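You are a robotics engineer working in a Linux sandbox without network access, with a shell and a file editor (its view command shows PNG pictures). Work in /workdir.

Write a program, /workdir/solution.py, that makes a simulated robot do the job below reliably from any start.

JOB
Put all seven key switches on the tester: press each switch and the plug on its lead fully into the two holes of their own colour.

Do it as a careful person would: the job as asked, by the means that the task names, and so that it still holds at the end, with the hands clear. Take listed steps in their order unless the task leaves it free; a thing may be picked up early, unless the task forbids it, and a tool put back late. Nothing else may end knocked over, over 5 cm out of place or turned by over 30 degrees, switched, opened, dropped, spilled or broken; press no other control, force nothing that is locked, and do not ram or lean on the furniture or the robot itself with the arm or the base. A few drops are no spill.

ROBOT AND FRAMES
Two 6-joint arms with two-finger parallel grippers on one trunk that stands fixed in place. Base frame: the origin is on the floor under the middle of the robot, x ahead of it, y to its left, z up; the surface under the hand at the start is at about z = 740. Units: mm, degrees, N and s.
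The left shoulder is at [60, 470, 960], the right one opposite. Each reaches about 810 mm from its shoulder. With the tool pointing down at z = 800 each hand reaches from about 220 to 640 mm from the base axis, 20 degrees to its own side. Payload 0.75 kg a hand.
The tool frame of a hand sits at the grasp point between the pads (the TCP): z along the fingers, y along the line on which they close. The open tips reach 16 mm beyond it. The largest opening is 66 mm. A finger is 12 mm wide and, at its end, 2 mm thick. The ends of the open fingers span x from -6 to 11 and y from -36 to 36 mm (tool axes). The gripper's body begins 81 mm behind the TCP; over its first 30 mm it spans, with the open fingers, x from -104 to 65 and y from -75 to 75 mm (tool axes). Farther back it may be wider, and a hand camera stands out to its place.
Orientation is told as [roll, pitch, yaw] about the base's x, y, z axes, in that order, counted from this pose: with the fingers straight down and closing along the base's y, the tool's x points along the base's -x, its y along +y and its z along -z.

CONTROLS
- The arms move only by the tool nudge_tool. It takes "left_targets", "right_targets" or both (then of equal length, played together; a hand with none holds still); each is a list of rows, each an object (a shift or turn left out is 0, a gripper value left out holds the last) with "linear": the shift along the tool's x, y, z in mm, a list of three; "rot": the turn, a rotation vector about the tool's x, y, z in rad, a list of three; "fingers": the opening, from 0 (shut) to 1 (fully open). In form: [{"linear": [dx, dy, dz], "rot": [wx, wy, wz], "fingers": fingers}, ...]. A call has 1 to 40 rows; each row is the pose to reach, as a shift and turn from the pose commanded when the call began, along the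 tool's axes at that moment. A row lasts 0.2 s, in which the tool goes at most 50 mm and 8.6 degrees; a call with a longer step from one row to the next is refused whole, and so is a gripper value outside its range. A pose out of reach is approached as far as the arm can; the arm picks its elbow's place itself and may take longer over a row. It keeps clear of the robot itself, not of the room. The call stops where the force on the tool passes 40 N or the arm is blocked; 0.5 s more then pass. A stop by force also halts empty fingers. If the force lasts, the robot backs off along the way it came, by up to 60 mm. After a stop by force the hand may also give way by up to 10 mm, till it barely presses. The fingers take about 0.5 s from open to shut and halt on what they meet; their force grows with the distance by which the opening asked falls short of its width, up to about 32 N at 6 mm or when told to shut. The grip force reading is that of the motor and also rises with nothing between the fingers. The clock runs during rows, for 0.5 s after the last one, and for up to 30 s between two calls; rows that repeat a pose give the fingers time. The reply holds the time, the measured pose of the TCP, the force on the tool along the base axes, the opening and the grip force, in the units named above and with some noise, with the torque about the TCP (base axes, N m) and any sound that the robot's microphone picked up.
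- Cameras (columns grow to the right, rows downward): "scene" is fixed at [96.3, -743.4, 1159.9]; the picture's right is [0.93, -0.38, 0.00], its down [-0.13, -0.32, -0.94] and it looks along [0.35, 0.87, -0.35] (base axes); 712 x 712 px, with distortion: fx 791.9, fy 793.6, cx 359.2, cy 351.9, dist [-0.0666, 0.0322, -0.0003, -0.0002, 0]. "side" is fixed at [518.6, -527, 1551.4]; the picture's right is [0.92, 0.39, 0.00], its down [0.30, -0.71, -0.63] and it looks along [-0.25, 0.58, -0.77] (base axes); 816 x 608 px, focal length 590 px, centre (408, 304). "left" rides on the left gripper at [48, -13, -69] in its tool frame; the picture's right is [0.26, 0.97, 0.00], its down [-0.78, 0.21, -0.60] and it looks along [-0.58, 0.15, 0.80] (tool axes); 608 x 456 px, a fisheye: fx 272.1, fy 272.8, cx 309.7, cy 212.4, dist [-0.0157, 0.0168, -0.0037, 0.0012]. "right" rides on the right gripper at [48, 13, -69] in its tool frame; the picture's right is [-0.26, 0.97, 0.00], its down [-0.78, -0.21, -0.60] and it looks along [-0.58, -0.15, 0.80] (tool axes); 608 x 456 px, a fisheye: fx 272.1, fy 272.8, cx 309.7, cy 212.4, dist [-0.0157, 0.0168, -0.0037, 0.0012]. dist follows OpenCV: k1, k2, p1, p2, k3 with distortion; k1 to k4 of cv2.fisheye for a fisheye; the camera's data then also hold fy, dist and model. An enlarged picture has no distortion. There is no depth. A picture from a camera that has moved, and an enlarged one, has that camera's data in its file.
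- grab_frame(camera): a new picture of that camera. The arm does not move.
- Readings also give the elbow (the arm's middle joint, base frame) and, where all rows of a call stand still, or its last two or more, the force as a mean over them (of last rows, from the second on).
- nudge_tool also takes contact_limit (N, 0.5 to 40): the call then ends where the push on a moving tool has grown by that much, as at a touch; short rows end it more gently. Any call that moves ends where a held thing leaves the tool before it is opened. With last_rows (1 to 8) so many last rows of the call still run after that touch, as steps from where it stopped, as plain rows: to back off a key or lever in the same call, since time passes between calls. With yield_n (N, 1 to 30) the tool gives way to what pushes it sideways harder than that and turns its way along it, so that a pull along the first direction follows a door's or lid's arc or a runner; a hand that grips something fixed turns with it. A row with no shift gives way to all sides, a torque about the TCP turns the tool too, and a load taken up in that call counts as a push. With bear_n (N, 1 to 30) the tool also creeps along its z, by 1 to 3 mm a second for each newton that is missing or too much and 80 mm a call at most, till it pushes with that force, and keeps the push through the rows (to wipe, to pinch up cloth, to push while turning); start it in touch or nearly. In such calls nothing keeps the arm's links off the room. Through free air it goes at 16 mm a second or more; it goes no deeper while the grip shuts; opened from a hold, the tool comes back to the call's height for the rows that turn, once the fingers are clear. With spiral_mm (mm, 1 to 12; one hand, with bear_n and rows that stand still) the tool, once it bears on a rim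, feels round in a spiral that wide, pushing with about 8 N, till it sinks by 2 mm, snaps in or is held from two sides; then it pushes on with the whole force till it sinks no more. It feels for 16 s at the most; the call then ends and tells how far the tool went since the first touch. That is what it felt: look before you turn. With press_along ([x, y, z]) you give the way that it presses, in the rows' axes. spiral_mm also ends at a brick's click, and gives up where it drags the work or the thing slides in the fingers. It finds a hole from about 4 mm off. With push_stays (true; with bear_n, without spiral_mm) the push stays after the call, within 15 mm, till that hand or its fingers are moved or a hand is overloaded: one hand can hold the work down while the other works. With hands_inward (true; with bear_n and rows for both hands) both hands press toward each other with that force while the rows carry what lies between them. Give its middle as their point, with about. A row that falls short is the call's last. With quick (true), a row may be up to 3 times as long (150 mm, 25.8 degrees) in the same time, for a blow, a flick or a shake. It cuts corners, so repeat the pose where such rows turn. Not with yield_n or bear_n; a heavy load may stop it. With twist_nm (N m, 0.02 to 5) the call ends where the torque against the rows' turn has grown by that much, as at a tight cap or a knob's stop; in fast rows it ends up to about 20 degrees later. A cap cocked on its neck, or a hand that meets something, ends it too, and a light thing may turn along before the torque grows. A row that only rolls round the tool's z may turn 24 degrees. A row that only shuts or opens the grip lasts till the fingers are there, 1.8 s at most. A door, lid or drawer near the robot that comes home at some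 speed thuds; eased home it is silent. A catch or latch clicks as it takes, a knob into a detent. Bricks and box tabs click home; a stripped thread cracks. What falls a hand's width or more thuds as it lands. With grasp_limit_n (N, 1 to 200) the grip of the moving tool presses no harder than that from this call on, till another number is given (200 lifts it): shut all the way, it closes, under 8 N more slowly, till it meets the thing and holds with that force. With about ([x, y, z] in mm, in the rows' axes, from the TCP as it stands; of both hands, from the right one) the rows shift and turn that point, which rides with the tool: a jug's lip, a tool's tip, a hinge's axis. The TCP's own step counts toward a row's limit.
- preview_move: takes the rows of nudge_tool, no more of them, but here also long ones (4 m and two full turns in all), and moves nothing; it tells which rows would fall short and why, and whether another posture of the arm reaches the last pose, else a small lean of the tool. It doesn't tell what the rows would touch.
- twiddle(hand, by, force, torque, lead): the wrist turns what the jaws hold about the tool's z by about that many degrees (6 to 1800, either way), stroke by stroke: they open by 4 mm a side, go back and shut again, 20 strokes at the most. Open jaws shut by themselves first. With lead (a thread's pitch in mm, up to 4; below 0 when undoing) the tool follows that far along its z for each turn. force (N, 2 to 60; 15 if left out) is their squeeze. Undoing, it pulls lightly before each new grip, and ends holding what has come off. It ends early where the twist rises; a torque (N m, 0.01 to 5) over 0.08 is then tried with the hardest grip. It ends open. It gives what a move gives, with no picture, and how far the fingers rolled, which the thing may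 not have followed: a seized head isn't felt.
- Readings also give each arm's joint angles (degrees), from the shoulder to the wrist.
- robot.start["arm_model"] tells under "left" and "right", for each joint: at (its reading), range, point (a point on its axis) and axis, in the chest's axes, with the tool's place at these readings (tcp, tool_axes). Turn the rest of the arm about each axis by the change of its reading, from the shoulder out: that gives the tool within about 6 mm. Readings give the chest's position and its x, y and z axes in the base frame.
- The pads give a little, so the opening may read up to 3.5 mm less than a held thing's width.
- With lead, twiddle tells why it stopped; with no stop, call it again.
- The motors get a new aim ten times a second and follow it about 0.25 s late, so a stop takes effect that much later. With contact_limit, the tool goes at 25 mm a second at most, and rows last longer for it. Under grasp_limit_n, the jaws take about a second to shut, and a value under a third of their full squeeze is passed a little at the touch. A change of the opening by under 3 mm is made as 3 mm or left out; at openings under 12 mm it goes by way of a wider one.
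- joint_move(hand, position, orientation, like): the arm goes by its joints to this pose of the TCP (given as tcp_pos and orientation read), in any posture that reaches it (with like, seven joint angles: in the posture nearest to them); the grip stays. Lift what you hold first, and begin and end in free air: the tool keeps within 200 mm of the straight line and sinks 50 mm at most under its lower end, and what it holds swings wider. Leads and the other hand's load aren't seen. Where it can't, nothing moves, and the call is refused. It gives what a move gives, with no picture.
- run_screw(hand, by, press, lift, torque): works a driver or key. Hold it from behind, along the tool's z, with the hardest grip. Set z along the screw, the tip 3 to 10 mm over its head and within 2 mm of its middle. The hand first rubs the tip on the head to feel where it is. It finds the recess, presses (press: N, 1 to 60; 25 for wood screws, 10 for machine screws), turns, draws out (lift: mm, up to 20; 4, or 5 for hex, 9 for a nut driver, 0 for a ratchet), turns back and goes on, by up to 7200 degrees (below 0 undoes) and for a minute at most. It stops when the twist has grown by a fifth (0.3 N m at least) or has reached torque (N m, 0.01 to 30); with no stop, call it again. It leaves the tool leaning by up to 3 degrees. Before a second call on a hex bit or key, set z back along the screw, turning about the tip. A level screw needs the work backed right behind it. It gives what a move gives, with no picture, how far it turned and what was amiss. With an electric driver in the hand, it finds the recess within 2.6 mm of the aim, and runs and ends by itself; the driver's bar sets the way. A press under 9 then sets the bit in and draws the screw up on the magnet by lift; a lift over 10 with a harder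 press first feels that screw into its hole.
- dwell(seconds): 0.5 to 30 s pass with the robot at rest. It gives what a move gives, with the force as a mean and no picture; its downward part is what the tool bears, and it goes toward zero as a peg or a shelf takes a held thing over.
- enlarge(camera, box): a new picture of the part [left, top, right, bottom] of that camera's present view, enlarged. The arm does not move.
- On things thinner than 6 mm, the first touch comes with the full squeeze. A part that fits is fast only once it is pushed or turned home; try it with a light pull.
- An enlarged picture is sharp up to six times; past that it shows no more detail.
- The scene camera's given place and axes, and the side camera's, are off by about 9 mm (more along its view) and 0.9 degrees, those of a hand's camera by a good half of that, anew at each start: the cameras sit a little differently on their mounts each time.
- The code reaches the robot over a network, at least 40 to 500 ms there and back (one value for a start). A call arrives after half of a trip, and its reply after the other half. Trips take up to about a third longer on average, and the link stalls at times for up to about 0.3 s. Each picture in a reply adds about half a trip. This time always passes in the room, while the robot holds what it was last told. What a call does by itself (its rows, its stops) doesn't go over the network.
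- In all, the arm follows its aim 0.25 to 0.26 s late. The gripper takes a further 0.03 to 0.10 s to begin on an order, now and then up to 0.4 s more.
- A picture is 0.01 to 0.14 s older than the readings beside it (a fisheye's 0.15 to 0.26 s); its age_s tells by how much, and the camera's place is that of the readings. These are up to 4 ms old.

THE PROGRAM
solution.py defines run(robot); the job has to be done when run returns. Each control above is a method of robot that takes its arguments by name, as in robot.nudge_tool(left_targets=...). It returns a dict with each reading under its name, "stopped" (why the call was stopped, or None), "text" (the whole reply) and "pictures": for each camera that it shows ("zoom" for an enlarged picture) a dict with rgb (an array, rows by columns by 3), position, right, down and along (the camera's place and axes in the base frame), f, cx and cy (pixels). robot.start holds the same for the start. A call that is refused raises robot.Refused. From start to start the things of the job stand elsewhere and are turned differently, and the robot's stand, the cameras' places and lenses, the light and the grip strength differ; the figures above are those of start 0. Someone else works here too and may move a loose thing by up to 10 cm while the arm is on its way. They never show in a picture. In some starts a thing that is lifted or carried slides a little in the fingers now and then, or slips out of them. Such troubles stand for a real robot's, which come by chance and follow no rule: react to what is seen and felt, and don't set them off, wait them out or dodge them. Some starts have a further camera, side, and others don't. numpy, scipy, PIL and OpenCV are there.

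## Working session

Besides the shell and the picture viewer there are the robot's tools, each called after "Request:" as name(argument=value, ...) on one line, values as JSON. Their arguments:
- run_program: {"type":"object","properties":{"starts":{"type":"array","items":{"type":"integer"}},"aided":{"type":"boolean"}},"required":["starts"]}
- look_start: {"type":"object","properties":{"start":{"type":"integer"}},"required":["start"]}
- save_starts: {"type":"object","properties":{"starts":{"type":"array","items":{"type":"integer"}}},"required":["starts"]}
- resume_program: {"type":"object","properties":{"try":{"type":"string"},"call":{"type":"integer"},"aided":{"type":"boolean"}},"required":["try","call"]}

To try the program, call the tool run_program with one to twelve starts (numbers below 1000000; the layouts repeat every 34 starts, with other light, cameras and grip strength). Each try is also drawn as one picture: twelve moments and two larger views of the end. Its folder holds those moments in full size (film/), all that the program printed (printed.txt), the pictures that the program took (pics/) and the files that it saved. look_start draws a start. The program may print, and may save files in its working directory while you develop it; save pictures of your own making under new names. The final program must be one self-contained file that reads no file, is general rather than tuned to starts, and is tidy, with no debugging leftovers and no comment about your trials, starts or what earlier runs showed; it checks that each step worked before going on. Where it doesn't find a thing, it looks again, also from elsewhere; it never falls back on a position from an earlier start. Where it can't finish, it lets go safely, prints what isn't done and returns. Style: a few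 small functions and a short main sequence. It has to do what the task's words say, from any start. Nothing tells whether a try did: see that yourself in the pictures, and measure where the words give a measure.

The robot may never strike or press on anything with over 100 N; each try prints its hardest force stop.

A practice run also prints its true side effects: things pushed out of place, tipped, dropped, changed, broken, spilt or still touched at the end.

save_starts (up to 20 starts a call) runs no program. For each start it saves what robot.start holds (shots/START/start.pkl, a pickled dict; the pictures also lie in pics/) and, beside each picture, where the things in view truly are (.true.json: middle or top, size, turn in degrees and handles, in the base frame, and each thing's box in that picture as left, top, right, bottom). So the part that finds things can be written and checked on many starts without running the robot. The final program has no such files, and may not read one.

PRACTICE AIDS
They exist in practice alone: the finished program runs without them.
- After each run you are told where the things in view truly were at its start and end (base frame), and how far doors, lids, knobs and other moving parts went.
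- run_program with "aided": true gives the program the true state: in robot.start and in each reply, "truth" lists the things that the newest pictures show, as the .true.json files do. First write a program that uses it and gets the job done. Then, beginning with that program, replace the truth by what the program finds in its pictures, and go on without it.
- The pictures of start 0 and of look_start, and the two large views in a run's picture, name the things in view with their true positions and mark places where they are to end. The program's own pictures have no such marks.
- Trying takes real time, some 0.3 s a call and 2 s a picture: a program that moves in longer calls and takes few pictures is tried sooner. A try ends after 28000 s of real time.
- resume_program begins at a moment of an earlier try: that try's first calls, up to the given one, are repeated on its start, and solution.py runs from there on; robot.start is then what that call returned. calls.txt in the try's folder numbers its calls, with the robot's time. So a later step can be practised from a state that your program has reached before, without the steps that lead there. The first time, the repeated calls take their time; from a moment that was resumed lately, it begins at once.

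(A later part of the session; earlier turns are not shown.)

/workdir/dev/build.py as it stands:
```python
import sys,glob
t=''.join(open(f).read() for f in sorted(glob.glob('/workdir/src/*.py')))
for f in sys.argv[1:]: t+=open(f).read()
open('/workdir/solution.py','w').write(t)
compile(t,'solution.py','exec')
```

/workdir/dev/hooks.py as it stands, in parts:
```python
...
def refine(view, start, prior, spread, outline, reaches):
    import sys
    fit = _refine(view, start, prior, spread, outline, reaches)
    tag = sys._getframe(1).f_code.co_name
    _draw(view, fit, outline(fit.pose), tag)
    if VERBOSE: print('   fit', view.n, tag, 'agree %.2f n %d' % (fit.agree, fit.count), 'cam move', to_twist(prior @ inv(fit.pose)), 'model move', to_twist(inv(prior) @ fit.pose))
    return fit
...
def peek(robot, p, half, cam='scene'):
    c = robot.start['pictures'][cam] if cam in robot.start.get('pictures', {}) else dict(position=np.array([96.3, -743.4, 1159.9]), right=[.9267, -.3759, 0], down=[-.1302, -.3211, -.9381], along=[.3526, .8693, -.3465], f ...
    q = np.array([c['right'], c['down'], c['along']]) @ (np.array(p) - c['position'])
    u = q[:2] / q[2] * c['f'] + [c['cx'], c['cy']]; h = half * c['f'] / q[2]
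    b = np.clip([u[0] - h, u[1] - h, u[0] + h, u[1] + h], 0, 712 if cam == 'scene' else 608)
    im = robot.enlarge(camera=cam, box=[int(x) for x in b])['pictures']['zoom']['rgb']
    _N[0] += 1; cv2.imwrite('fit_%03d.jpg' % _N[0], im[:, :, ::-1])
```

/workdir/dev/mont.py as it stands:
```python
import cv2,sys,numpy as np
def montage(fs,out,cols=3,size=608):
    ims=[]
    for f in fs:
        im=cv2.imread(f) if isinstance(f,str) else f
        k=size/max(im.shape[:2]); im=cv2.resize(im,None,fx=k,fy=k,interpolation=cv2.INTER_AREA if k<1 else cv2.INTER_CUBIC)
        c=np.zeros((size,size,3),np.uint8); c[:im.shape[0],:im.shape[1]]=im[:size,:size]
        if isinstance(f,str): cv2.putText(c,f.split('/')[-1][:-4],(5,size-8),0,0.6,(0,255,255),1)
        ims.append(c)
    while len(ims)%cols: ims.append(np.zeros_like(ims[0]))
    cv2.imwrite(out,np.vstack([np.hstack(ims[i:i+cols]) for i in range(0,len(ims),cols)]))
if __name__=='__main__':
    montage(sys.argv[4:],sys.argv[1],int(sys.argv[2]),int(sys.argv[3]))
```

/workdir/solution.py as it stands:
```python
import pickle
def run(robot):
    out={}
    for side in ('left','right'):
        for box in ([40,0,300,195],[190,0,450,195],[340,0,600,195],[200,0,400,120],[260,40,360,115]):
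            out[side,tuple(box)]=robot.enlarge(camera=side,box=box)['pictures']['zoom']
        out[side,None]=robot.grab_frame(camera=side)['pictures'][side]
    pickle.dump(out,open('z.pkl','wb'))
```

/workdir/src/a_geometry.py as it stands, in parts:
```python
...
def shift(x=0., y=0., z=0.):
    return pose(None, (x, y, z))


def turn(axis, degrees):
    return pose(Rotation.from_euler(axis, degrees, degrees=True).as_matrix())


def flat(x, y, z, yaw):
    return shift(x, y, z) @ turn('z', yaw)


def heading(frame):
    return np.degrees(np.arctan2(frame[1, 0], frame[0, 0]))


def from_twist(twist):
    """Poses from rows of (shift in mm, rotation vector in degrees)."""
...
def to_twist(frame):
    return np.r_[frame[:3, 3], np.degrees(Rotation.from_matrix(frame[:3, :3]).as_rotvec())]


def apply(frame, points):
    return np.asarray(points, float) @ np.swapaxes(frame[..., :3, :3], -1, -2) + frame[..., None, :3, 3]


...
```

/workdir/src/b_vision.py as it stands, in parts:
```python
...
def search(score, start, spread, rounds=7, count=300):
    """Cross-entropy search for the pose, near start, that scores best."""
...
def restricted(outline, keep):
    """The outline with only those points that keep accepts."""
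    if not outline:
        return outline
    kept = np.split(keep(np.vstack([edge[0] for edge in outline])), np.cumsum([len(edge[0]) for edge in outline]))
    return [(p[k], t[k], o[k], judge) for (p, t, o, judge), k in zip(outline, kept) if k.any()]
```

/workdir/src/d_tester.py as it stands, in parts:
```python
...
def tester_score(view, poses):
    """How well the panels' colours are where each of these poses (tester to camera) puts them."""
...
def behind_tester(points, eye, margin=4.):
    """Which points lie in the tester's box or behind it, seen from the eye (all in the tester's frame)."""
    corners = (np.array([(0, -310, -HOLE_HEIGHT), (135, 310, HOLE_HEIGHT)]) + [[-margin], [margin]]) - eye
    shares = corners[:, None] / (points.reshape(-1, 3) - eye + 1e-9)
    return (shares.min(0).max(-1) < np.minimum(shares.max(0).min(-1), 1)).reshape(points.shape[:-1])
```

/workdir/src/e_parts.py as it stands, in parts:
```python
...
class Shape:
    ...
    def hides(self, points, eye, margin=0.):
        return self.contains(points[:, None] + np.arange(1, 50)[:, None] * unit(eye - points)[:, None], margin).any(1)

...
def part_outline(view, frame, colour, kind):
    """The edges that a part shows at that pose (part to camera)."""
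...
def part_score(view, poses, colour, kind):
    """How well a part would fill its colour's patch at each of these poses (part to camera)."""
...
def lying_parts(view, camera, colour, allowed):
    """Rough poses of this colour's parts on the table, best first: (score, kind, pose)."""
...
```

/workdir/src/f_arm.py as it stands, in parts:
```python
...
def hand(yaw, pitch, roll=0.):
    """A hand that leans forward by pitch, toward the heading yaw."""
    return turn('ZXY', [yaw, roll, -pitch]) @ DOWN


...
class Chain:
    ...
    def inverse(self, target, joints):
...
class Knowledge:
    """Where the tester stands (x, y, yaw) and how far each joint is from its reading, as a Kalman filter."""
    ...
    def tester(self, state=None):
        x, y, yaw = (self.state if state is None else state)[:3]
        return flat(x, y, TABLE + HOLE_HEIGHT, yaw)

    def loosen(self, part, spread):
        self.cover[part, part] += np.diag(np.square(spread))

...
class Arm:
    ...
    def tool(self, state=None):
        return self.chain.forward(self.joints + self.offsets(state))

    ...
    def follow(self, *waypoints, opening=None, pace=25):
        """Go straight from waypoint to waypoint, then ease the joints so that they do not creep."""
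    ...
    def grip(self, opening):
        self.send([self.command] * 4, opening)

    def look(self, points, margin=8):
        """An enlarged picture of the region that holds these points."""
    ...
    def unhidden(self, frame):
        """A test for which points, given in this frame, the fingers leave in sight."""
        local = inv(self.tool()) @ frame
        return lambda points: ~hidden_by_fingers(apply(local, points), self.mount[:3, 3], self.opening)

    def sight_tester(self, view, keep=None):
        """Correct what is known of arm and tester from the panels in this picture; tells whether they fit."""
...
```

```bash
cd /workdir; cat > src/g_job.py <<'E'


# ---------------------------------------------------------------- looking

def block(frame, xs, ys, zs):
    return apply(frame, [(x, y, z) for x in xs for y in ys for z in zs])


def find_tester(arm, view):
    """Search the whole table for the tester."""
    grid = np.array([(x, y, yaw) for x in range(340, 660, 8) for y in range(-260, 260, 10) for yaw in range(-18, 19, 3)])
    poses = shift(z=TABLE + HOLE_HEIGHT) @ from_twist(np.insert(grid, [2, 2, 2], 0, axis=1))
    arm.known.state[:3] = grid[tester_score(view, inv(arm.camera()) @ poses).argmax()]
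    arm.known.loosen(slice(0, 3), (30, 30, 5))
    return arm.sight_tester(view)


def fit_part(arm, view, colour, kind, prior, spread):
    """Fit a part near its expected pose; the result is in base axes."""
    camera = arm.camera()
    start, visible = inv(camera) @ prior, arm.unhidden(prior)
    rough = search(lambda poses: part_score(view, poses, colour, kind), start, spread, 5, 150)[0]
    fit = max((refine(view, first, start, spread, lambda f: restricted(part_outline(view, f, colour, kind), visible),
                      (10, 6, 3, 3)) for first in (start, rough)), key=lambda f: f.agree)
    return fit._replace(pose=camera @ fit.pose)


def open_table(arm):
    back = inv(arm.known.tester())
    return lambda points: ~behind_tester(apply(back, points), (back @ arm.camera())[:3, 3])


# ---------------------------------------------------------------- handling

def grasp_pose(kind, pitch):
    """The tool, in a lying part's frame, with the fingertips just over the table."""
    rotation = hand(0, pitch)
    height = 1.2 - SHAPES[kind].half[2] - (rotation[:3, :3] @ FINGER['heel'])[2]
    middle = rotation[:3, :3] @ [3.3, 0, 0]
    ahead = middle[0] + (height + middle[2]) * np.tan(np.radians(pitch))
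    return shift({'switch': 0, 'plug': -1}[kind] - ahead, 0, height) @ rotation


def level(frame):
    return flat(*frame[:3, 3], heading(frame))


def hole(known, colour, kind):
    return known.tester() @ shift(0, STATIONS[colour] + HOLE_SIDE[kind], 0)
E
cat > dev/exp1.py <<'E'

def state(arm,tag,H=None,held=None):
    s='%s F %s open %.1f'%(tag,arm.force,arm.opening)
    if H is not None: s+=' tip %s'%to_twist(inv(H)@arm.tool()@held@shift(SHAPES[KIND].tip))
    print(s)
KIND='switch'
def run(robot):
    known=Knowledge(); R=Arm(robot,'right',known); L=Arm(robot,'left',known)
    print(find_tester(R,R.lens),known.state); print(L.sight_tester(L.lens),known.state)
    L.follow(shift(300,400,1050)@hand(0,0))
    arm=R; colour='blue'; kind='switch'; pitch=30
    for p in (shift(380,-250,950)@hand(0,10),shift(400,-100,880)@hand(0,30)):
        arm.follow(p); print('miss',to_twist(inv(p)@arm.tool()),arm.lags.ravel())
        v=arm.look(block(known.tester(),(-150,30),(-300,0),(-35,35))); print(arm.sight_tester(v),known.state)
    arm.follow(shift(330,-250,900)@hand(0,20))
    v=arm.look(block(flat(400,-270,740,0),(-100,100),(-100,100),(0,)))
    found=lying_parts(v,arm.camera(),colour,open_table(arm)); print([(r,k,to_twist(p)) for r,k,p in found])
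    part=[p for r,k,p in found if k==kind][0]
    G=grasp_pose(kind,pitch)
    for h in (60,22):
        arm.follow(shift(z=h)@level(part)@G,opening=38); print('miss',to_twist(inv(shift(z=h)@level(part)@G)@arm.tool()))
        v=arm.look(block(part,(-22,45),(-18,18),(-12,14)))
        f=fit_part(arm,v,colour,kind,level(part),(3,3,2,1,1,5)); part=f.pose; print('part',to_twist(part),np.sqrt(np.diag(f.cover)))
    T=level(part)@G
    arm.follow(shift(z=4)@T); print('miss',to_twist(inv(shift(z=4)@T)@arm.tool()))
    for i in range(2): arm.follow(T); print('miss',to_twist(inv(T)@arm.tool()),arm.force)
    peek(robot,T[:3,3],50)
    arm.grip(0); state(arm,'grip')
    held=inv(G)
    arm.follow(shift(z=40)@T)
    v=arm.look(block(arm.tool()@held,(-22,45),(-16,16),(-14,14)))
    f=fit_part(arm,v,colour,kind,arm.tool()@held,(2.5,.7,2.5,1,4,1)); held=inv(arm.tool())@f.pose; print('held',to_twist(G@held),np.sqrt(np.diag(f.cover)))
    H=hole(known,colour,kind)
    def at(x,y=0,z=0): return hole(known,colour,kind)@shift(x-SHAPES[kind].tip,y,z)@turn('x',-8)@inv(held)
    arm.follow(shift(-20,0,220)@T,at(-40,-30,200),at(-5,-35,150),at(-40,-15,70),at(-55,0,0))
    peek(robot,H[:3,3]-[80,0,0],120)
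    for gap in (55,25,10,4):
        for i in range(3):
            arm.follow(at(-gap)); state(arm,'gap %d'%gap,hole(known,colour,kind),held)
        H=hole(known,colour,kind)
        v=arm.look(np.vstack([block(H,(0,),(-70,70),(-30,40)),block(arm.tool()@held,(-20,12),(-12,12),(-12,12))]))
        f=fit_part(arm,v,colour,kind,arm.tool()@held,(1,.5,1,.5,2,.5)); held=inv(arm.tool())@f.pose; print('held',to_twist(G@held))
        back=inv(f.pose)@known.tester(); eye=(inv(f.pose)@arm.camera())[:3,3]
        print(arm.sight_tester(v,lambda p:~SHAPES[kind].hides(apply(back,p),eye,1)),known.state)
        state(arm,'seen',hole(known,colour,kind),held)
    for i in range(3):
        arm.follow(at(-3)); state(arm,'gap 3',hole(known,colour,kind),held)
    peek(robot,H[:3,3]-[20,0,0],50)
    for x in (-1,1,3,6,9,12,14,16):
        arm.follow(at(x)); state(arm,'x %d'%x,hole(known,colour,kind),held); print(arm.lags.ravel())
        if x in(1,6,16): peek(robot,H[:3,3]-[20,0,0],50)
E
python3 dev/build.py dev/hooks.py dev/exp1.py
```

```text
(no output)
```

Request:
run_program(starts=[0])

```text
start 0: the program ran to its end; ended at 84 s after 53 calls; force stops 0; side effects: ks blue lead a is still touched; picture: runs/011_start0/film.png
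truly, at the start (base frame, mm): red switch lead middle [353.0, -39.0, 744.0]; red key switch middle [421.0, -19.0, 750.0], turned -96.0 degrees; red test plug middle [418.0, -71.0, 746.0], turned -96.0 degrees; white switch lead middle [335.0, 385.0, 744.0]; white key switch middle [391.0, 430.0, 750.0], turned -74.0 degrees; white test plug middle [408.0, 380.0, 746.0], turned -74.0 degrees; green switch lead middle [315.0, -120.0, 744.0]; green key switch middle [386.0, -125.0, 750.0], turned -117.0 degrees; green test plug middle [364.0, -173.0, 746.0], turned -117.0 degrees; orange switch lead middle [326.0, 244.0, 744.0]; orange key switch middle [368.0, 302.0, 750.0], turned -58.0 degrees; orange test plug middle [397.0, 259.0, 746.0], turned -58.0 degrees; blue switch lead middle [339.0, -277.0, 744.0]; blue key switch middle [403.0, -245.0, 750.0], turned -86.0 degrees; blue test plug middle [409.0, -297.0, 746.0], turned -86.0 degrees; yellow switch lead middle [377.0, 64.0, 744.0]
truly, at the end (base frame, mm): red switch lead middle [357.0, -34.0, 744.0]; red key switch middle [429.0, -13.0, 750.0], turned -95.0 degrees; red test plug middle [418.0, -71.0, 746.0], turned -96.0 degrees; white switch lead middle [335.0, 385.0, 744.0]; white key switch middle [391.0, 430.0, 750.0], turned -74.0 degrees; white test plug middle [408.0, 380.0, 746.0], turned -74.0 degrees; green switch lead middle [315.0, -120.0, 744.0]; green key switch middle [386.0, -125.0, 750.0], turned -117.0 degrees; green test plug middle [364.0, -173.0, 746.0], turned -117.0 degrees; orange switch lead middle [326.0, 244.0, 744.0]; orange key switch middle [368.0, 302.0, 750.0], turned -58.0 degrees; orange test plug middle [397.0, 259.0, 746.0], turned -58.0 degrees; blue switch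 lead middle [440.0, 0.0, 794.0]; blue key switch middle [520.0, 21.0, 839.0], turned -86.0 degrees; blue test plug middle [455.0, -77.0, 752.0], turned -160.0 degrees; yellow switch lead middle [377.0, 64.0, 744.0]
4 -0.04  0.  ]
True [526.39  79.31   4.02  -0.67   0.03   0.27   2.18  -0.49   1.39  -0.54   0.3    0.02   0.6   -0.3    1.15]
seen F [-1.9 -3.1 -2.9] open 18.8 tip [-10.6   -0.8   -5.48  -8.33   0.23   0.02]
gap 4 F [ -6.2 -10.4   0.8] open 18.8 tip [-2.75  1.56  6.96 -7.57 -0.37 -0.09]
gap 4 F [-0.8 -1.8 -1.3] open 18.8 tip [-5.18 -0.84 -3.25 -8.17  0.26  0.06]
gap 4 F [-3.6 -7.2 -1.7] open 18.8 tip [-5.33 -1.53 -3.84 -8.34  0.25 -0.04]
   fit 13 <genexpr> agree 0.88 n 57 cam move [-0.11  0.1  -0.05  0.05  0.07  0.03] model move [ 0.04 -0.02 -0.04 -0.06 -0.03 -0.06]
   fit 13 <genexpr> agree 0.88 n 57 cam move [-0.11  0.1  -0.05  0.05  0.07  0.03] model move [ 0.04 -0.02 -0.04 -0.07 -0.03 -0.05]
held [ 0.01 -0.22  0.14 -0.29 -0.77 -0.59]
   fit 13 sight_tester agree 0.73 n 49 cam move [ 0.19 -0.02 -0.19 -0.07 -0.1  -0.01] model move [ 0.03  0.02 -0.14  0.07  0.06  0.09]
True [526.41  79.33   4.03  -0.67   0.03   0.27   2.18  -0.49   1.4   -0.53   0.29   0.     0.56  -0.27   1.17]
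seen F [-3.6 -7.2 -1.7] open 18.8 tip [-4.86 -1.37 -3.92 -8.43  0.23 -0.07]
gap 3 F [ 7.7 11.9 -3.1] open 18.8 tip [-4.26 -0.58 -2.12 -8.07  0.13 -0.03]
gap 3 F [-6.7 -8.2 -0.1] open 18.8 tip [-1.85  0.94  6.25 -7.86 -0.15 -0.04]
gap 3 F [ 2.5  3.6 -1.3] open 18.8 tip [-2.69 -0.38  1.19 -7.87 -0.04 -0.24]
x -1 F [ 3.2  4.1 -1.5] open 18.8 tip [ 0.96  1.26  9.53 -7.21 -0.57 -0.33]
[-0.17 -3.35 -0.63 -0.3  -0.03 -0.12  0.19 -0.43 -0.24 -0.23  0.08  0.07]
x 1 F [-3.3 -1.8 -1.9] open 18.8 tip [ 1.58  4.55 18.2  -6.76 -0.58 -0.21]
[-0.25 -3.35 -0.38 -0.3  -0.03 -0.09  0.19 -0.58 -0.24 -0.3  -0.03  0.07]
x 3 F [ 5.  13.3 -1.1] open 18.8 tip [ 1.35  7.51 17.79 -6.48 -0.73  0.42]
[-0.45 -3.5  -0.63 -0.46  0.19 -0.15  0.19 -0.58 -0.24 -0.3   0.19  0.07]
x 6 F [-11.3  -6.4  -2.9] open 18.8 tip [ 1.27 11.54 31.17 -5.69 -0.96  0.22]
[-0.7  -3.63 -0.86 -0.71  0.19 -0.32  0.19 -0.58 -0.24 -0.3   0.19  0.07]
x 9 F [-1.3 -1.3  0.7] open 18.8 tip [20.1   4.45 59.99 -4.49 -3.04 -0.55]
[-0.47 -3.63 -0.61 -0.7   0.19 -0.07  0.19 -0.58 -0.24 -0.3   0.19  0.07]
x 12 F [ 2.3  4.9 -0.9] open 18.8 tip [18.36  7.81 62.72 -4.29 -3.25 -0.15]
[-0.47 -3.63 -0.61 -0.7  -0.   -0.07  0.17 -0.58 -0.11 -0.21  0.19  0.19]
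x 14 F [3.2 5.7 0.2] open 18.8 tip [20.11  0.29 52.44 -5.04 -2.67 -0.85]
[-0.33 -3.63 -0.61 -0.53 -0.17 -0.07  0.17 -0.58 -0.04 -0.21  0.19  0.08]
x 16 F [-4.  -4.1 -1.3] open 18.8 tip [19.68  3.49 58.27 -4.75 -2.88 -0.3 ]
[-0.33 -3.63 -0.61 -0.53  0.08 -0.07  0.17 -0.58 -0.29 -0.21  0.19 -0.03]
```

```bash
cd /workdir; cut -c1-190 runs/011_start0/printed.txt | head -75; python3 dev/mont.py tmp/a.png 5 400 runs/011_start0/fit_0{03,04,05,06,07,08,09,10,11,12,13,14,15,16,17}.jpg
```

```text
   fit 1 fit_fingers agree 1.00 n 112 cam move [ 3.87 -2.4  -9.51 -0.45 -0.42 -0.14] model move [-5.97 -4.86  6.66 -0.52  0.33 -0.14]
   fit 2 fit_fingers agree 0.98 n 109 cam move [ 5.2  -1.23 -4.28 -0.27  0.31  0.38] model move [-4.58 -4.68  2.9   0.53  0.14 -0.11]
   fit 1 sight_tester agree 0.73 n 424 cam move [ 3.63 -0.17  6.78  0.21  0.36 -0.24] model move [-3.14 -4.82  5.73 -0.21 -0.15 -0.4 ]
True [520.95  88.26   5.65  -0.    -0.    -0.    -0.    -0.    -0.    -0.     0.5    0.28   0.28  -0.79  -0.04]
   fit 2 sight_tester agree 0.61 n 367 cam move [ 2.77 -6.52 -4.39  1.74  0.95 -3.78] model move [ 7.38 -4.27  1.02  1.74 -1.42 -3.63]
True [527.78  80.77   4.37  -0.74   0.04   0.27   2.17  -0.51   1.67  -0.51   0.35   0.45   0.3   -0.75   0.76]
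miss [-0.59 -0.21 -2.98 -0.29 -0.47 -0.15] [-0.19 -2.35 -0.7  -0.27 -0.23 -0.06  0.16 -0.4  -0.01  0.1   0.25  0.15]
   fit 3 sight_tester agree 0.96 n 415 cam move [ 1.94  4.12  1.24  0.32 -0.02  0.2 ] model move [-3.67 -1.01 -2.4  -0.24 -0.27  0.13]
True [526.95  79.8    3.86  -0.82   0.03   0.27   2.14  -0.5    1.08  -0.45   0.38   0.12   0.55  -0.4    1.35]
miss [-1.   -0.36 -1.33 -0.3   0.18 -0.01] [-0.19 -2.35 -0.75 -0.5  -0.15 -0.06  0.25 -0.24 -0.01  0.1   0.25  0.4 ]
   fit 4 sight_tester agree 0.98 n 519 cam move [ 1.14  1.05  0.13 -0.08 -0.17  0.01] model move [-1.35  0.01 -1.02  0.07  0.04  0.17]
True [526.69  79.68   4.04  -0.71   0.03   0.27   2.17  -0.49   1.36  -0.54   0.38  -0.08   0.56  -0.28   1.12]
[(np.float64(1.1885113167408898), 'switch', array([ 395.29, -244.61,  750.  ,    0.  ,    0.  ,    2.72])), (np.float64(1.1788709143787792), 'plug', array([ 411.4 , -295.86,  746.5 ,    0.  
miss [-3.29  0.39 -1.52  0.01 -0.45  0.56]
   fit 5 <genexpr> agree 0.85 n 77 cam move [ 4.86  2.53  1.17  0.09 -1.45  0.51] model move [-1.92 -1.75 -2.06  0.03 -0.3   1.51]
   fit 5 <genexpr> agree 0.85 n 77 cam move [ 4.86  2.53  1.17  0.09 -1.45  0.51] model move [-1.92 -1.75 -2.06  0.03 -0.3   1.51]
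part [ 393.45 -246.45  747.94    0.04   -0.3     4.24] [0.14 0.05 0.19 0.25 0.34 0.16]
miss [-1.2   1.41 -0.64 -0.27 -0.01 -0.01]
   fit 6 <genexpr> agree 0.92 n 75 cam move [ 0.32  0.58  0.56  0.25 -0.06 -0.16] model move [-0.47 -0.03  0.03  0.11 -0.28 -0.04]
   fit 6 <genexpr> agree 0.92 n 75 cam move [ 0.32  0.58  0.56  0.25 -0.06 -0.16] model move [-0.47 -0.03  0.03  0.11 -0.28 -0.04]
part [ 392.99 -246.51  747.96    0.12   -0.27    4.19] [0.14 0.04 0.11 0.21 0.3  0.15]
miss [ 0.19  0.44 -0.77 -0.14  0.21 -0.22]
miss [ 0.42  0.17 -0.3  -0.08  0.11 -0.14] [-1.1 -0.2 -1.7]
miss [-0.65  0.47  0.1  -0.18 -0.08 -0.13] [ 0.4 -0.4  0. ]
grip F [-0.8 -1.   0.3] open 18.8
   fit 8 <genexpr> agree 0.91 n 57 cam move [0.03 0.38 0.67 0.32 0.01 0.02] model move [-0.51  0.01  0.41 -0.09 -0.31 -0.04]
   fit 8 <genexpr> agree 0.91 n 57 cam move [0.03 0.35 0.68 0.31 0.01 0.01] model move [-0.52  0.02  0.42 -0.08 -0.29 -0.04]
held [-0.51  0.01  0.41 -0.09 -0.31 -0.04] [0.14 0.05 0.08 0.24 0.24 0.2 ]
gap 55 F [ 0.2  1.2 -0.9] open 18.8 tip [-54.37  -2.59  -5.67  -8.14   0.19  -0.26]
gap 55 F [ 3.7  7.7 -1.1] open 18.8 tip [-57.21  -0.07  -4.19  -8.34   0.35   0.06]
gap 55 F [-0.1 -3.3 -1.6] open 18.8 tip [-55.13  -3.67  -5.06  -8.65   0.05  -0.36]
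   fit 10 <genexpr> agree 0.87 n 55 cam move [-0.12  0.31 -0.25  0.18  0.08 -0.  ] model move [ 0.24 -0.05 -0.11 -0.07 -0.16 -0.09]
   fit 10 <genexpr> agree 0.87 n 55 cam move [-0.12  0.31 -0.25  0.18  0.08 -0.  ] model move [ 0.24 -0.05 -0.11 -0.07 -0.16 -0.09]
held [-0.26 -0.04  0.3  -0.16 -0.47 -0.13]
   fit 10 sight_tester agree 0.44 n 31 cam move [ 0.06  0.12 -0.09 -0.04  0.04 -0.  ] model move [ 0.01 -0.19 -0.29 -0.    0.05 -0.04]
   fit 10 sight_tester agree 0.44 n 31 cam move [ 0.07  0.12 -0.09 -0.04  0.04 -0.  ] model move [ 0.02 -0.19 -0.29 -0.    0.05 -0.04]
True [526.63  79.59   4.03  -0.7    0.03   0.27   2.17  -0.49   1.37  -0.53   0.35  -0.06   0.54  -0.28   1.13]
seen F [-0.1 -3.3 -1.6] open 18.8 tip [-54.47  -3.2   -4.99  -8.7   -0.1   -0.34]
gap 25 F [-2.6 -4.  -1.5] open 18.8 tip [-25.65  -1.02  -3.25  -8.3    0.26  -0.1 ]
gap 25 F [-5.1 -8.8  0.6] open 18.8 tip [-24.83  -1.3   -1.93  -8.19   0.09  -0.46]
gap 25 F [ 1.2  3.3 -2. ] open 18.8 tip [-26.42  -1.45  -6.11  -8.31   0.34   0.1 ]
   fit 11 <genexpr> agree 0.91 n 58 cam move [-0.22  0.46 -0.24  0.27  0.19 -0.09] model move [ 0.22 -0.13 -0.11 -0.05 -0.24 -0.24]
   fit 11 <genexpr> agree 0.91 n 58 cam move [-0.23  0.46 -0.24  0.27  0.19 -0.08] model move [ 0.22 -0.13 -0.11 -0.06 -0.24 -0.24]
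held [-0.04 -0.17  0.19 -0.21 -0.71 -0.37]
   fit 11 sight_tester agree 0.59 n 34 cam move [ 0.34  0.47 -0.01  0.11 -0.04  0.06] model move [-0.22 -0.2  -0.22 -0.07 -0.1   0.06]
True [526.44  79.37   4.02  -0.68   0.03   0.27   2.18  -0.49   1.38  -0.54   0.3   -0.01   0.59  -0.31   1.16]
seen F [ 1.2  3.3 -2. ] open 18.8 tip [-26.    -1.28  -6.35  -8.3    0.15  -0.11]
gap 10 F [-2.7 -4.7 -1.1] open 18.8 tip [-9.55  0.26 -0.98 -8.03  0.21  0.15]
gap 10 F [ 2.4  4.1 -0.9] open 18.8 tip [-9.22 -1.44 -1.36 -8.35 -0.1  -0.17]
gap 10 F [-1.9 -3.1 -2.9] open 18.8 tip [-10.69  -1.17  -5.12  -8.3    0.28   0.1 ]
   fit 12 <genexpr> agree 0.91 n 59 cam move [-0.22  0.1  -0.02  0.06  0.15 -0.06] model move [ 0.01 -0.03 -0.02 -0.02 -0.04 -0.16]
   fit 12 <genexpr> agree 0.91 n 59 cam move [-0.24  0.11 -0.04  0.06  0.16 -0.07] model move [ 0.02 -0.04 -0.02 -0.01 -0.04 -0.18]
held [-0.03 -0.2   0.18 -0.23 -0.75 -0.54]
   fit 12 sight_tester agree 0.72 n 41 cam move [-0.02 -0.03  0.11  0.03 -0.02 -0.04] model move [-0.06  0.07  0.19  0.04 -0.04  0.  ]
True [526.39  79.31   4.02  -0.67   0.03   0.27   2.18  -0.49   1.39  -0.54   0.3    0.02   0.6   -0.3    1.15]
seen F [-1.9 -3.1 -2.9] open 18.8 tip [-10.6   -0.8   -5.48  -8.33   0.23   0.02]
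gap 4 F [ -6.2 -10.4   0.8] open 18.8 tip [-2.75  1.56  6.96 -7.57 -0.37 -0.09]
gap 4 F [-0.8 -1.8 -1.3] open 18.8 tip [-5.18 -0.84 -3.25 -8.17  0.26  0.06]
gap 4 F [-3.6 -7.2 -1.7] open 18.8 tip [-5.33 -1.53 -3.84 -8.34  0.25 -0.04]
   fit 13 <genexpr> agree 0.88 n 57 cam move [-0.11  0.1  -0.05  0.05  0.07  0.03] model move [ 0.04 -0.02 -0.04 -0.06 -0.03 -0.06]
   fit 13 <genexpr> agree 0.88 n 57 cam move [-0.11  0.1  -0.05  0.05  0.07  0.03] model move [ 0.04 -0.02 -0.04 -0.07 -0.03 -0.05]
held [ 0.01 -0.22  0.14 -0.29 -0.77 -0.59]
   fit 13 sight_tester agree 0.73 n 49 cam move [ 0.19 -0.02 -0.19 -0.07 -0.1  -0.01] model move [ 0.03  0.02 -0.14  0.07  0.06  0.09]
True [526.41  79.33   4.03  -0.67   0.03   0.27   2.18  -0.49   1.4   -0.53   0.29   0.     0.56  -0.27   1.17]
seen F [-3.6 -7.2 -1.7] open 18.8 tip [-4.86 -1.37 -3.92 -8.43  0.23 -0.07]
gap 3 F [ 7.7 11.9 -3.1] open 18.8 tip [-4.26 -0.58 -2.12 -8.07  0.13 -0.03]
gap 3 F [-6.7 -8.2 -0.1] open 18.8 tip [-1.85  0.94  6.25 -7.86 -0.15 -0.04]
gap 3 F [ 2.5  3.6 -1.3] open 18.8 tip [-2.69 -0.38  1.19 -7.87 -0.04 -0.24]
x -1 F [ 3.2  4.1 -1.5] open 18.8 tip [ 0.96  1.26  9.53 -7.21 -0.57 -0.33]
[-0.17 -3.35 -0.63 -0.3  -0.03 -0.12  0.19 -0.43 -0.24 -0.23  0.08  0.07]
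x 1 F [-3.3 -1.8 -1.9] open 18.8 tip [ 1.58  4.55 18.2  -6.76 -0.58 -0.21]
[-0.25 -3.35 -0.38 -0.3  -0.03 -0.09  0.19 -0.58 -0.24 -0.3  -0.03  0.07]
x 3 F [ 5.  13.3 -1.1] open 18.8 tip [ 1.35  7.51 17.79 -6.48 -0.73  0.42]
[-0.45 -3.5  -0.63 -0.46  0.19 -0.15  0.19 -0.58 -0.24 -0.3   0.19  0.07]
x 6 F [-11.3  -6.4  -2.9] open 18.8 tip [ 1.27 11.54 31.17 -5.69 -0.96  0.22]
```

View /workdir/tmp/a.png

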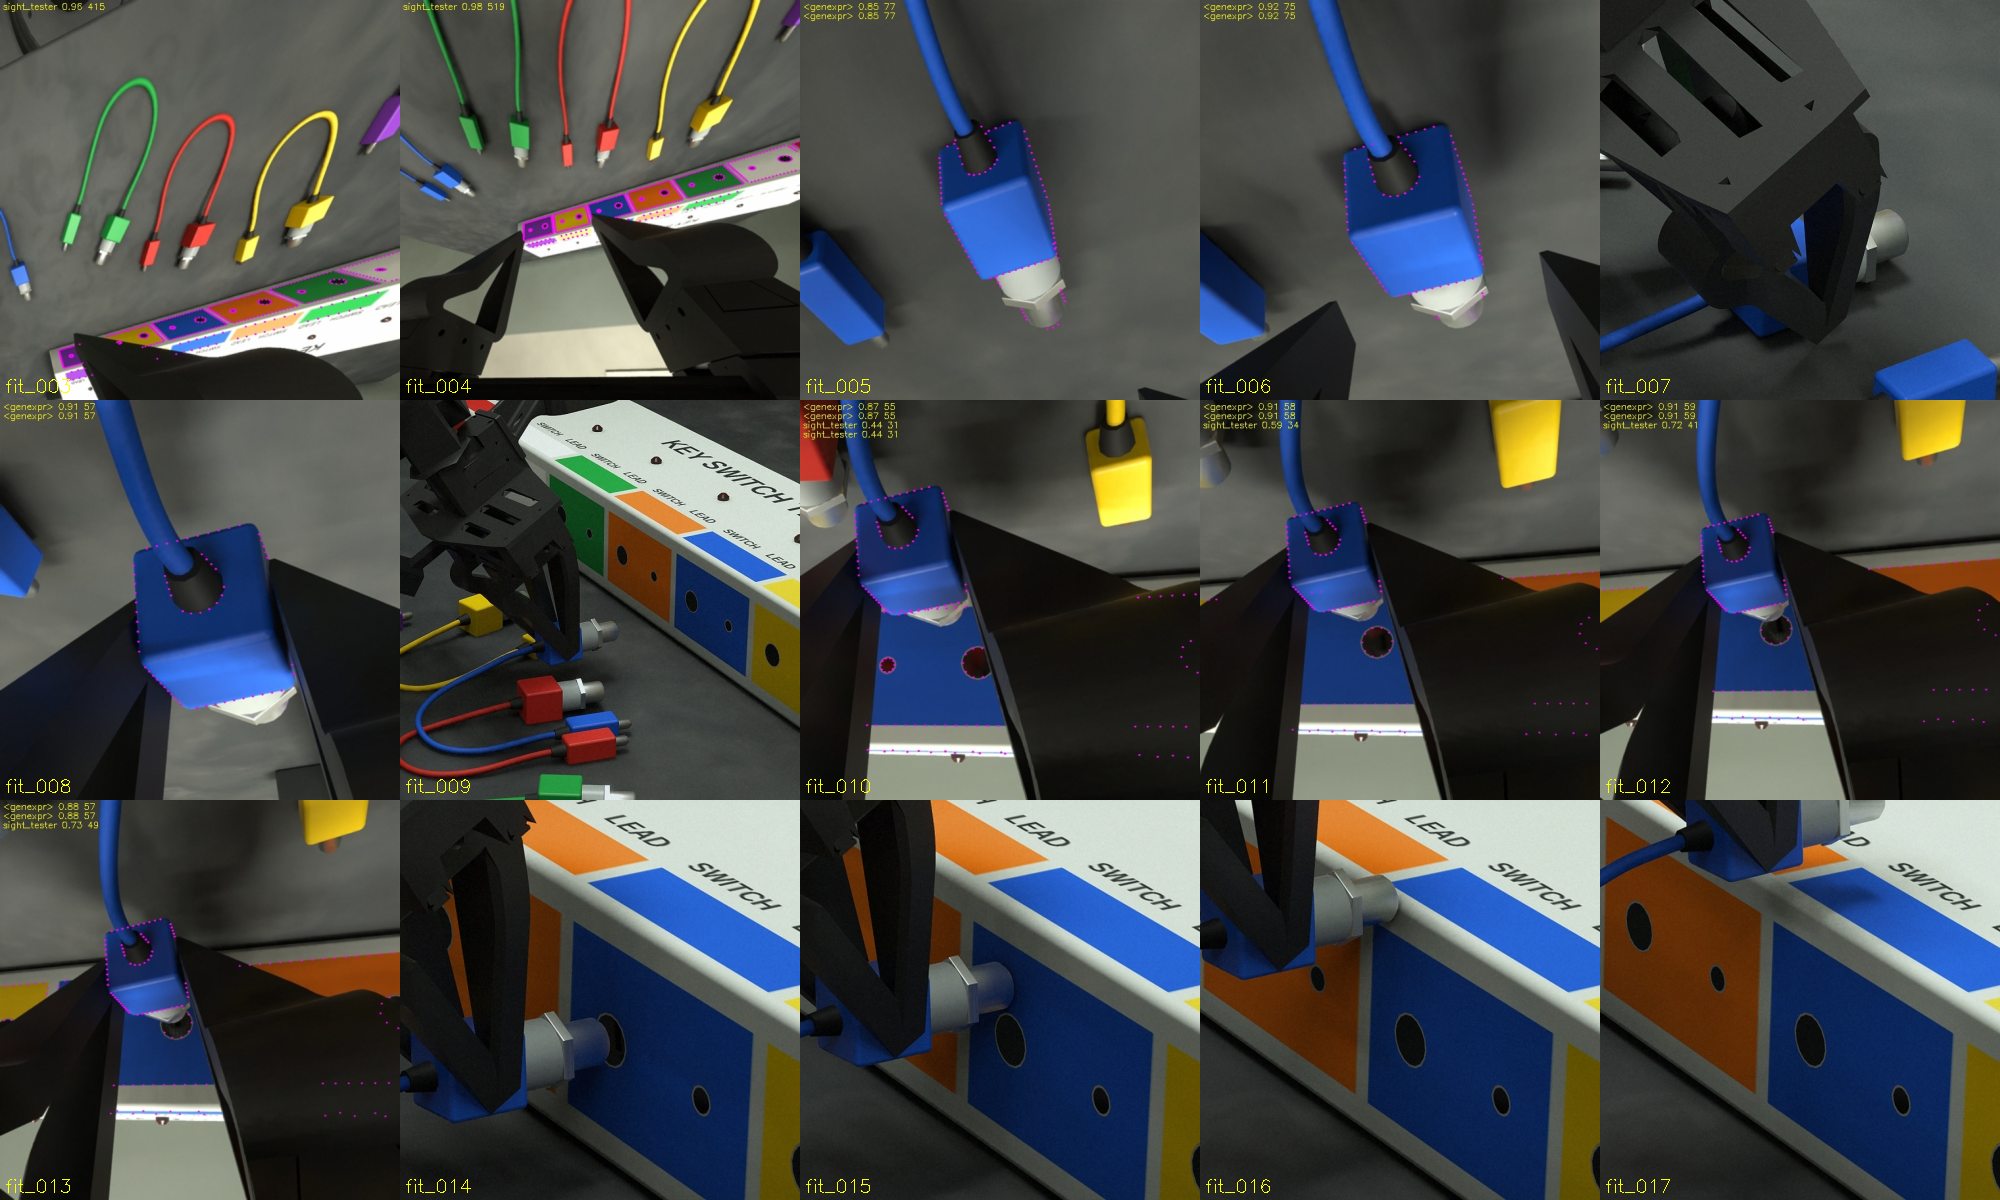

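```bash
cd /workdir; ls runs/011_start0; cut -c1-260 runs/011_start0/calls.txt | tail -36
```

```text
calls.txt
film
film.png
fit_001.jpg
fit_002.jpg
fit_003.jpg
fit_004.jpg
fit_005.jpg
fit_006.jpg
fit_007.jpg
fit_008.jpg
fit_009.jpg
fit_010.jpg
fit_011.jpg
fit_012.jpg
fit_013.jpg
fit_014.jpg
fit_015.jpg
fit_016.jpg
fit_017.jpg
pics
printed.txt
solution.py
18 28.6 s nudge_tool
19 30.4 s nudge_tool
20 30.8 s enlarge
21 38.1 s nudge_tool
22 38.4 s enlarge
23 40.3 s nudge_tool
24 41.9 s nudge_tool
25 43.5 s nudge_tool
26 43.9 s enlarge
27 46.0 s nudge_tool
28 47.6 s nudge_tool
29 49.3 s nudge_tool
30 49.6 s enlarge
31 51.5 s nudge_tool
32 53.2 s nudge_tool
33 54.8 s nudge_tool
34 55.1 s enlarge
35 57.0 s nudge_tool
36 58.6 s nudge_tool
37 60.3 s nudge_tool
38 60.6 s enlarge
39 62.5 s nudge_tool
40 64.2 s nudge_tool
41 65.8 s nudge_tool
42 66.1 s enlarge
43 68.0 s nudge_tool
44 69.7 s nudge_tool
45 70.0 s enlarge
46 71.8 s nudge_tool
47 73.7 s nudge_tool
48 74.0 s enlarge
49 76.2 s nudge_tool
50 78.4 s nudge_tool
51 80.6 s nudge_tool
52 82.9 s nudge_tool
53 83.2 s enlarge
```

```bash
cd /workdir; cat >> dev/hooks.py <<'E'
_send = Arm.send
_read = Arm.read
SENDLOG = False
def _r(self, reply):
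    self.reply = reply; _read(self, reply)
def _s(self, commands, opening=None, **options):
    try: _send(self, commands, opening, **options)
    finally:
        if SENDLOG:
            extra = [l for l in self.reply['text'].split('\n') if not l.startswith(('left_', 'right_', 'time_s', 'chest'))]
            print('   send', len(commands), 'q', self.joints, 'e', self.chain.inverse(commands[-1], self.joints) - self.joints, extra)
Arm.send, Arm.read = _s, _r
E
sed -i 's/^def run(robot):/def run(robot):\n    global SENDLOG,VERBOSE; SENDLOG=True; VERBOSE=False/' dev/exp1.py; python3 dev/build.py dev/hooks.py dev/exp1.py
```

```text
(no output)
```

Request:
run_program(starts=[0])

```text
start 0: the program ran to its end; ended at 83 s after 53 calls; force stops 0; side effects: ks blue lead a is still touched; picture: runs/012_start0/film.png
truly, at the start (base frame, mm): red switch lead middle [353.0, -39.0, 744.0]; red key switch middle [421.0, -19.0, 750.0], turned -96.0 degrees; red test plug middle [418.0, -71.0, 746.0], turned -96.0 degrees; white switch lead middle [335.0, 385.0, 744.0]; white key switch middle [391.0, 430.0, 750.0], turned -74.0 degrees; white test plug middle [408.0, 380.0, 746.0], turned -74.0 degrees; green switch lead middle [315.0, -120.0, 744.0]; green key switch middle [386.0, -125.0, 750.0], turned -117.0 degrees; green test plug middle [364.0, -173.0, 746.0], turned -117.0 degrees; orange switch lead middle [326.0, 244.0, 744.0]; orange key switch middle [368.0, 302.0, 750.0], turned -58.0 degrees; orange test plug middle [397.0, 259.0, 746.0], turned -58.0 degrees; blue switch lead middle [339.0, -277.0, 744.0]; blue key switch middle [403.0, -245.0, 750.0], turned -86.0 degrees; blue test plug middle [409.0, -297.0, 746.0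], turned -86.0 degrees; yellow switch lead middle [377.0, 64.0, 744.0]
truly, at the end (base frame, mm): red switch lead middle [356.0, -32.0, 744.0]; red key switch middle [427.0, -16.0, 750.0], turned -101.0 degrees; red test plug middle [418.0, -70.0, 746.0], turned -99.0 degrees; white switch lead middle [335.0, 385.0, 744.0]; white key switch middle [391.0, 430.0, 750.0], turned -74.0 degrees; white test plug middle [408.0, 380.0, 746.0], turned -74.0 degrees; green switch lead middle [315.0, -120.0, 744.0]; green key switch middle [386.0, -125.0, 750.0], turned -117.0 degrees; green test plug middle [364.0, -173.0, 746.0], turned -117.0 degrees; orange switch lead middle [326.0, 244.0, 744.0]; orange key switch middle [368.0, 302.0, 750.0], turned -58.0 degrees; orange test plug middle [397.0, 259.0, 746.0], turned -58.0 degrees; blue switch lead middle [434.0, -12.0, 824.0]; blue key switch middle [523.0, 24.0, 855.0], turned -86.0 degrees; blue test plug middle [398.0, -29.0, 756.0], turned -111.0 degrees; yellow switch lead middle [377.0, 64.0, 744.0]
.91  69.89  27.59 -29.48  71.03  55.63] e [ 0.08 -2.24 -0.24 -0.46 -0.09  0.33] ["right joints allow a turn about the tool's z of: [120.0, -230.0]"]
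x -1 F [ 5.6 11.5 -1.3] open 18.8 tip [-0.29  0.12  7.68 -7.66 -0.09 -0.17]
[-0.13 -3.4  -0.46 -0.55  0.16 -0.06  0.19 -0.6   0.07 -0.1   0.2   0.55]
   send 4 q [ 57.    69.85  26.21 -29.15  71.71  55.24] e [-0.13 -2.27 -0.3  -0.68 -0.3   0.24] ["right joints allow a turn about the tool's z of: [120.0, -230.0]"]
x 1 F [ 0.   4.  -1.4] open 18.8 tip [ 0.33  3.48 15.62 -7.03 -0.33 -0.13]
[-0.21 -3.53 -0.52 -0.73  0.16 -0.07  0.19 -0.6   0.07 -0.1   0.16  0.55]
   send 4 q [ 57.26  69.71  23.85 -28.75  72.85  54.8 ] e [-0.59 -2.21  0.63 -1.03 -0.91  0.17] ["right joints allow a turn about the tool's z of: [120.0, -230.0]"]
x 3 F [-3.8  2.   0.3] open 18.8 tip [ 0.67  9.9  30.4  -5.84 -0.92 -0.11]
[-0.46 -3.6  -0.27 -0.98  0.16 -0.1   0.19 -0.6   0.07 -0.1   0.16  0.55]
   send 5 q [ 56.26  69.54  21.65 -29.29  73.5   53.79] e [ 0.06 -2.09  0.88 -0.41 -0.75  0.42] ["right joints allow a turn about the tool's z of: [120.0, -230.0]"]
x 6 F [-4.8 -6.7 -0.6] open 18.8 tip [13.69  4.49 47.16 -5.28 -2.36 -0.61]
[-0.37 -3.6  -0.02 -0.92 -0.09 -0.01  0.19 -0.6   0.07 -0.1   0.16  0.55]
   send 5 q [ 56.17  69.67  20.3  -29.06  73.81  53.13] e [-0.03 -2.2   0.25 -0.42 -0.34  0.39] ["right joints allow a turn about the tool's z of: [120.0, -220.0]"]
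x 9 F [-1.5 -3.6 -1.1] open 18.8 tip [15.72  6.58 53.7  -4.73 -2.73 -0.32]
[-0.37 -3.6   0.08 -0.92 -0.27  0.05  0.19 -0.6   0.08 -0.05  0.16  0.55]
   send 6 q [ 55.88  69.31  21.04 -29.41  73.4   53.62] e [ 0.05 -1.84  0.15 -0.01 -0.26 -0.17] ["right joints allow a turn about the tool's z of: [120.0, -230.0]"]
x 12 F [ 4.6  4.9 -0.2] open 18.8 tip [18.72  3.19 54.3  -4.72 -3.   -0.83]
[-0.3  -3.6   0.08 -0.68 -0.37  0.05  0.19 -0.6   0.11 -0.05  0.16  0.31]
   send 6 q [ 55.9   69.53  21.81 -29.41  73.25  53.52] e [-0.08 -2.06  0.14  0.12 -0.35 -0.19] ["right joints allow a turn about the tool's z of: [120.0, -220.0]"]
x 14 F [-2.5 -4.6 -0.6] open 18.8 tip [16.99  1.6  46.74 -5.44 -2.47 -0.62]
[-0.3  -3.6   0.08 -0.44 -0.49  0.05  0.19 -0.6   0.12 -0.05  0.16  0.13]
   send 5 q [ 55.61  69.77  15.61 -28.48  76.31  51.56] e [ 0.07 -2.28  2.81 -0.44 -1.72  0.66] ["right joints allow a turn about the tool's z of: [120.0, -220.0]"]
x 16 F [-2.9 -6.1  1. ] open 18.8 tip [22.6   5.53 79.12 -3.33 -3.62 -0.8 ]
[-0.23 -3.6   0.08 -0.44 -0.49  0.3   0.19 -0.6   0.37 -0.15 -0.09  0.3 ]
```

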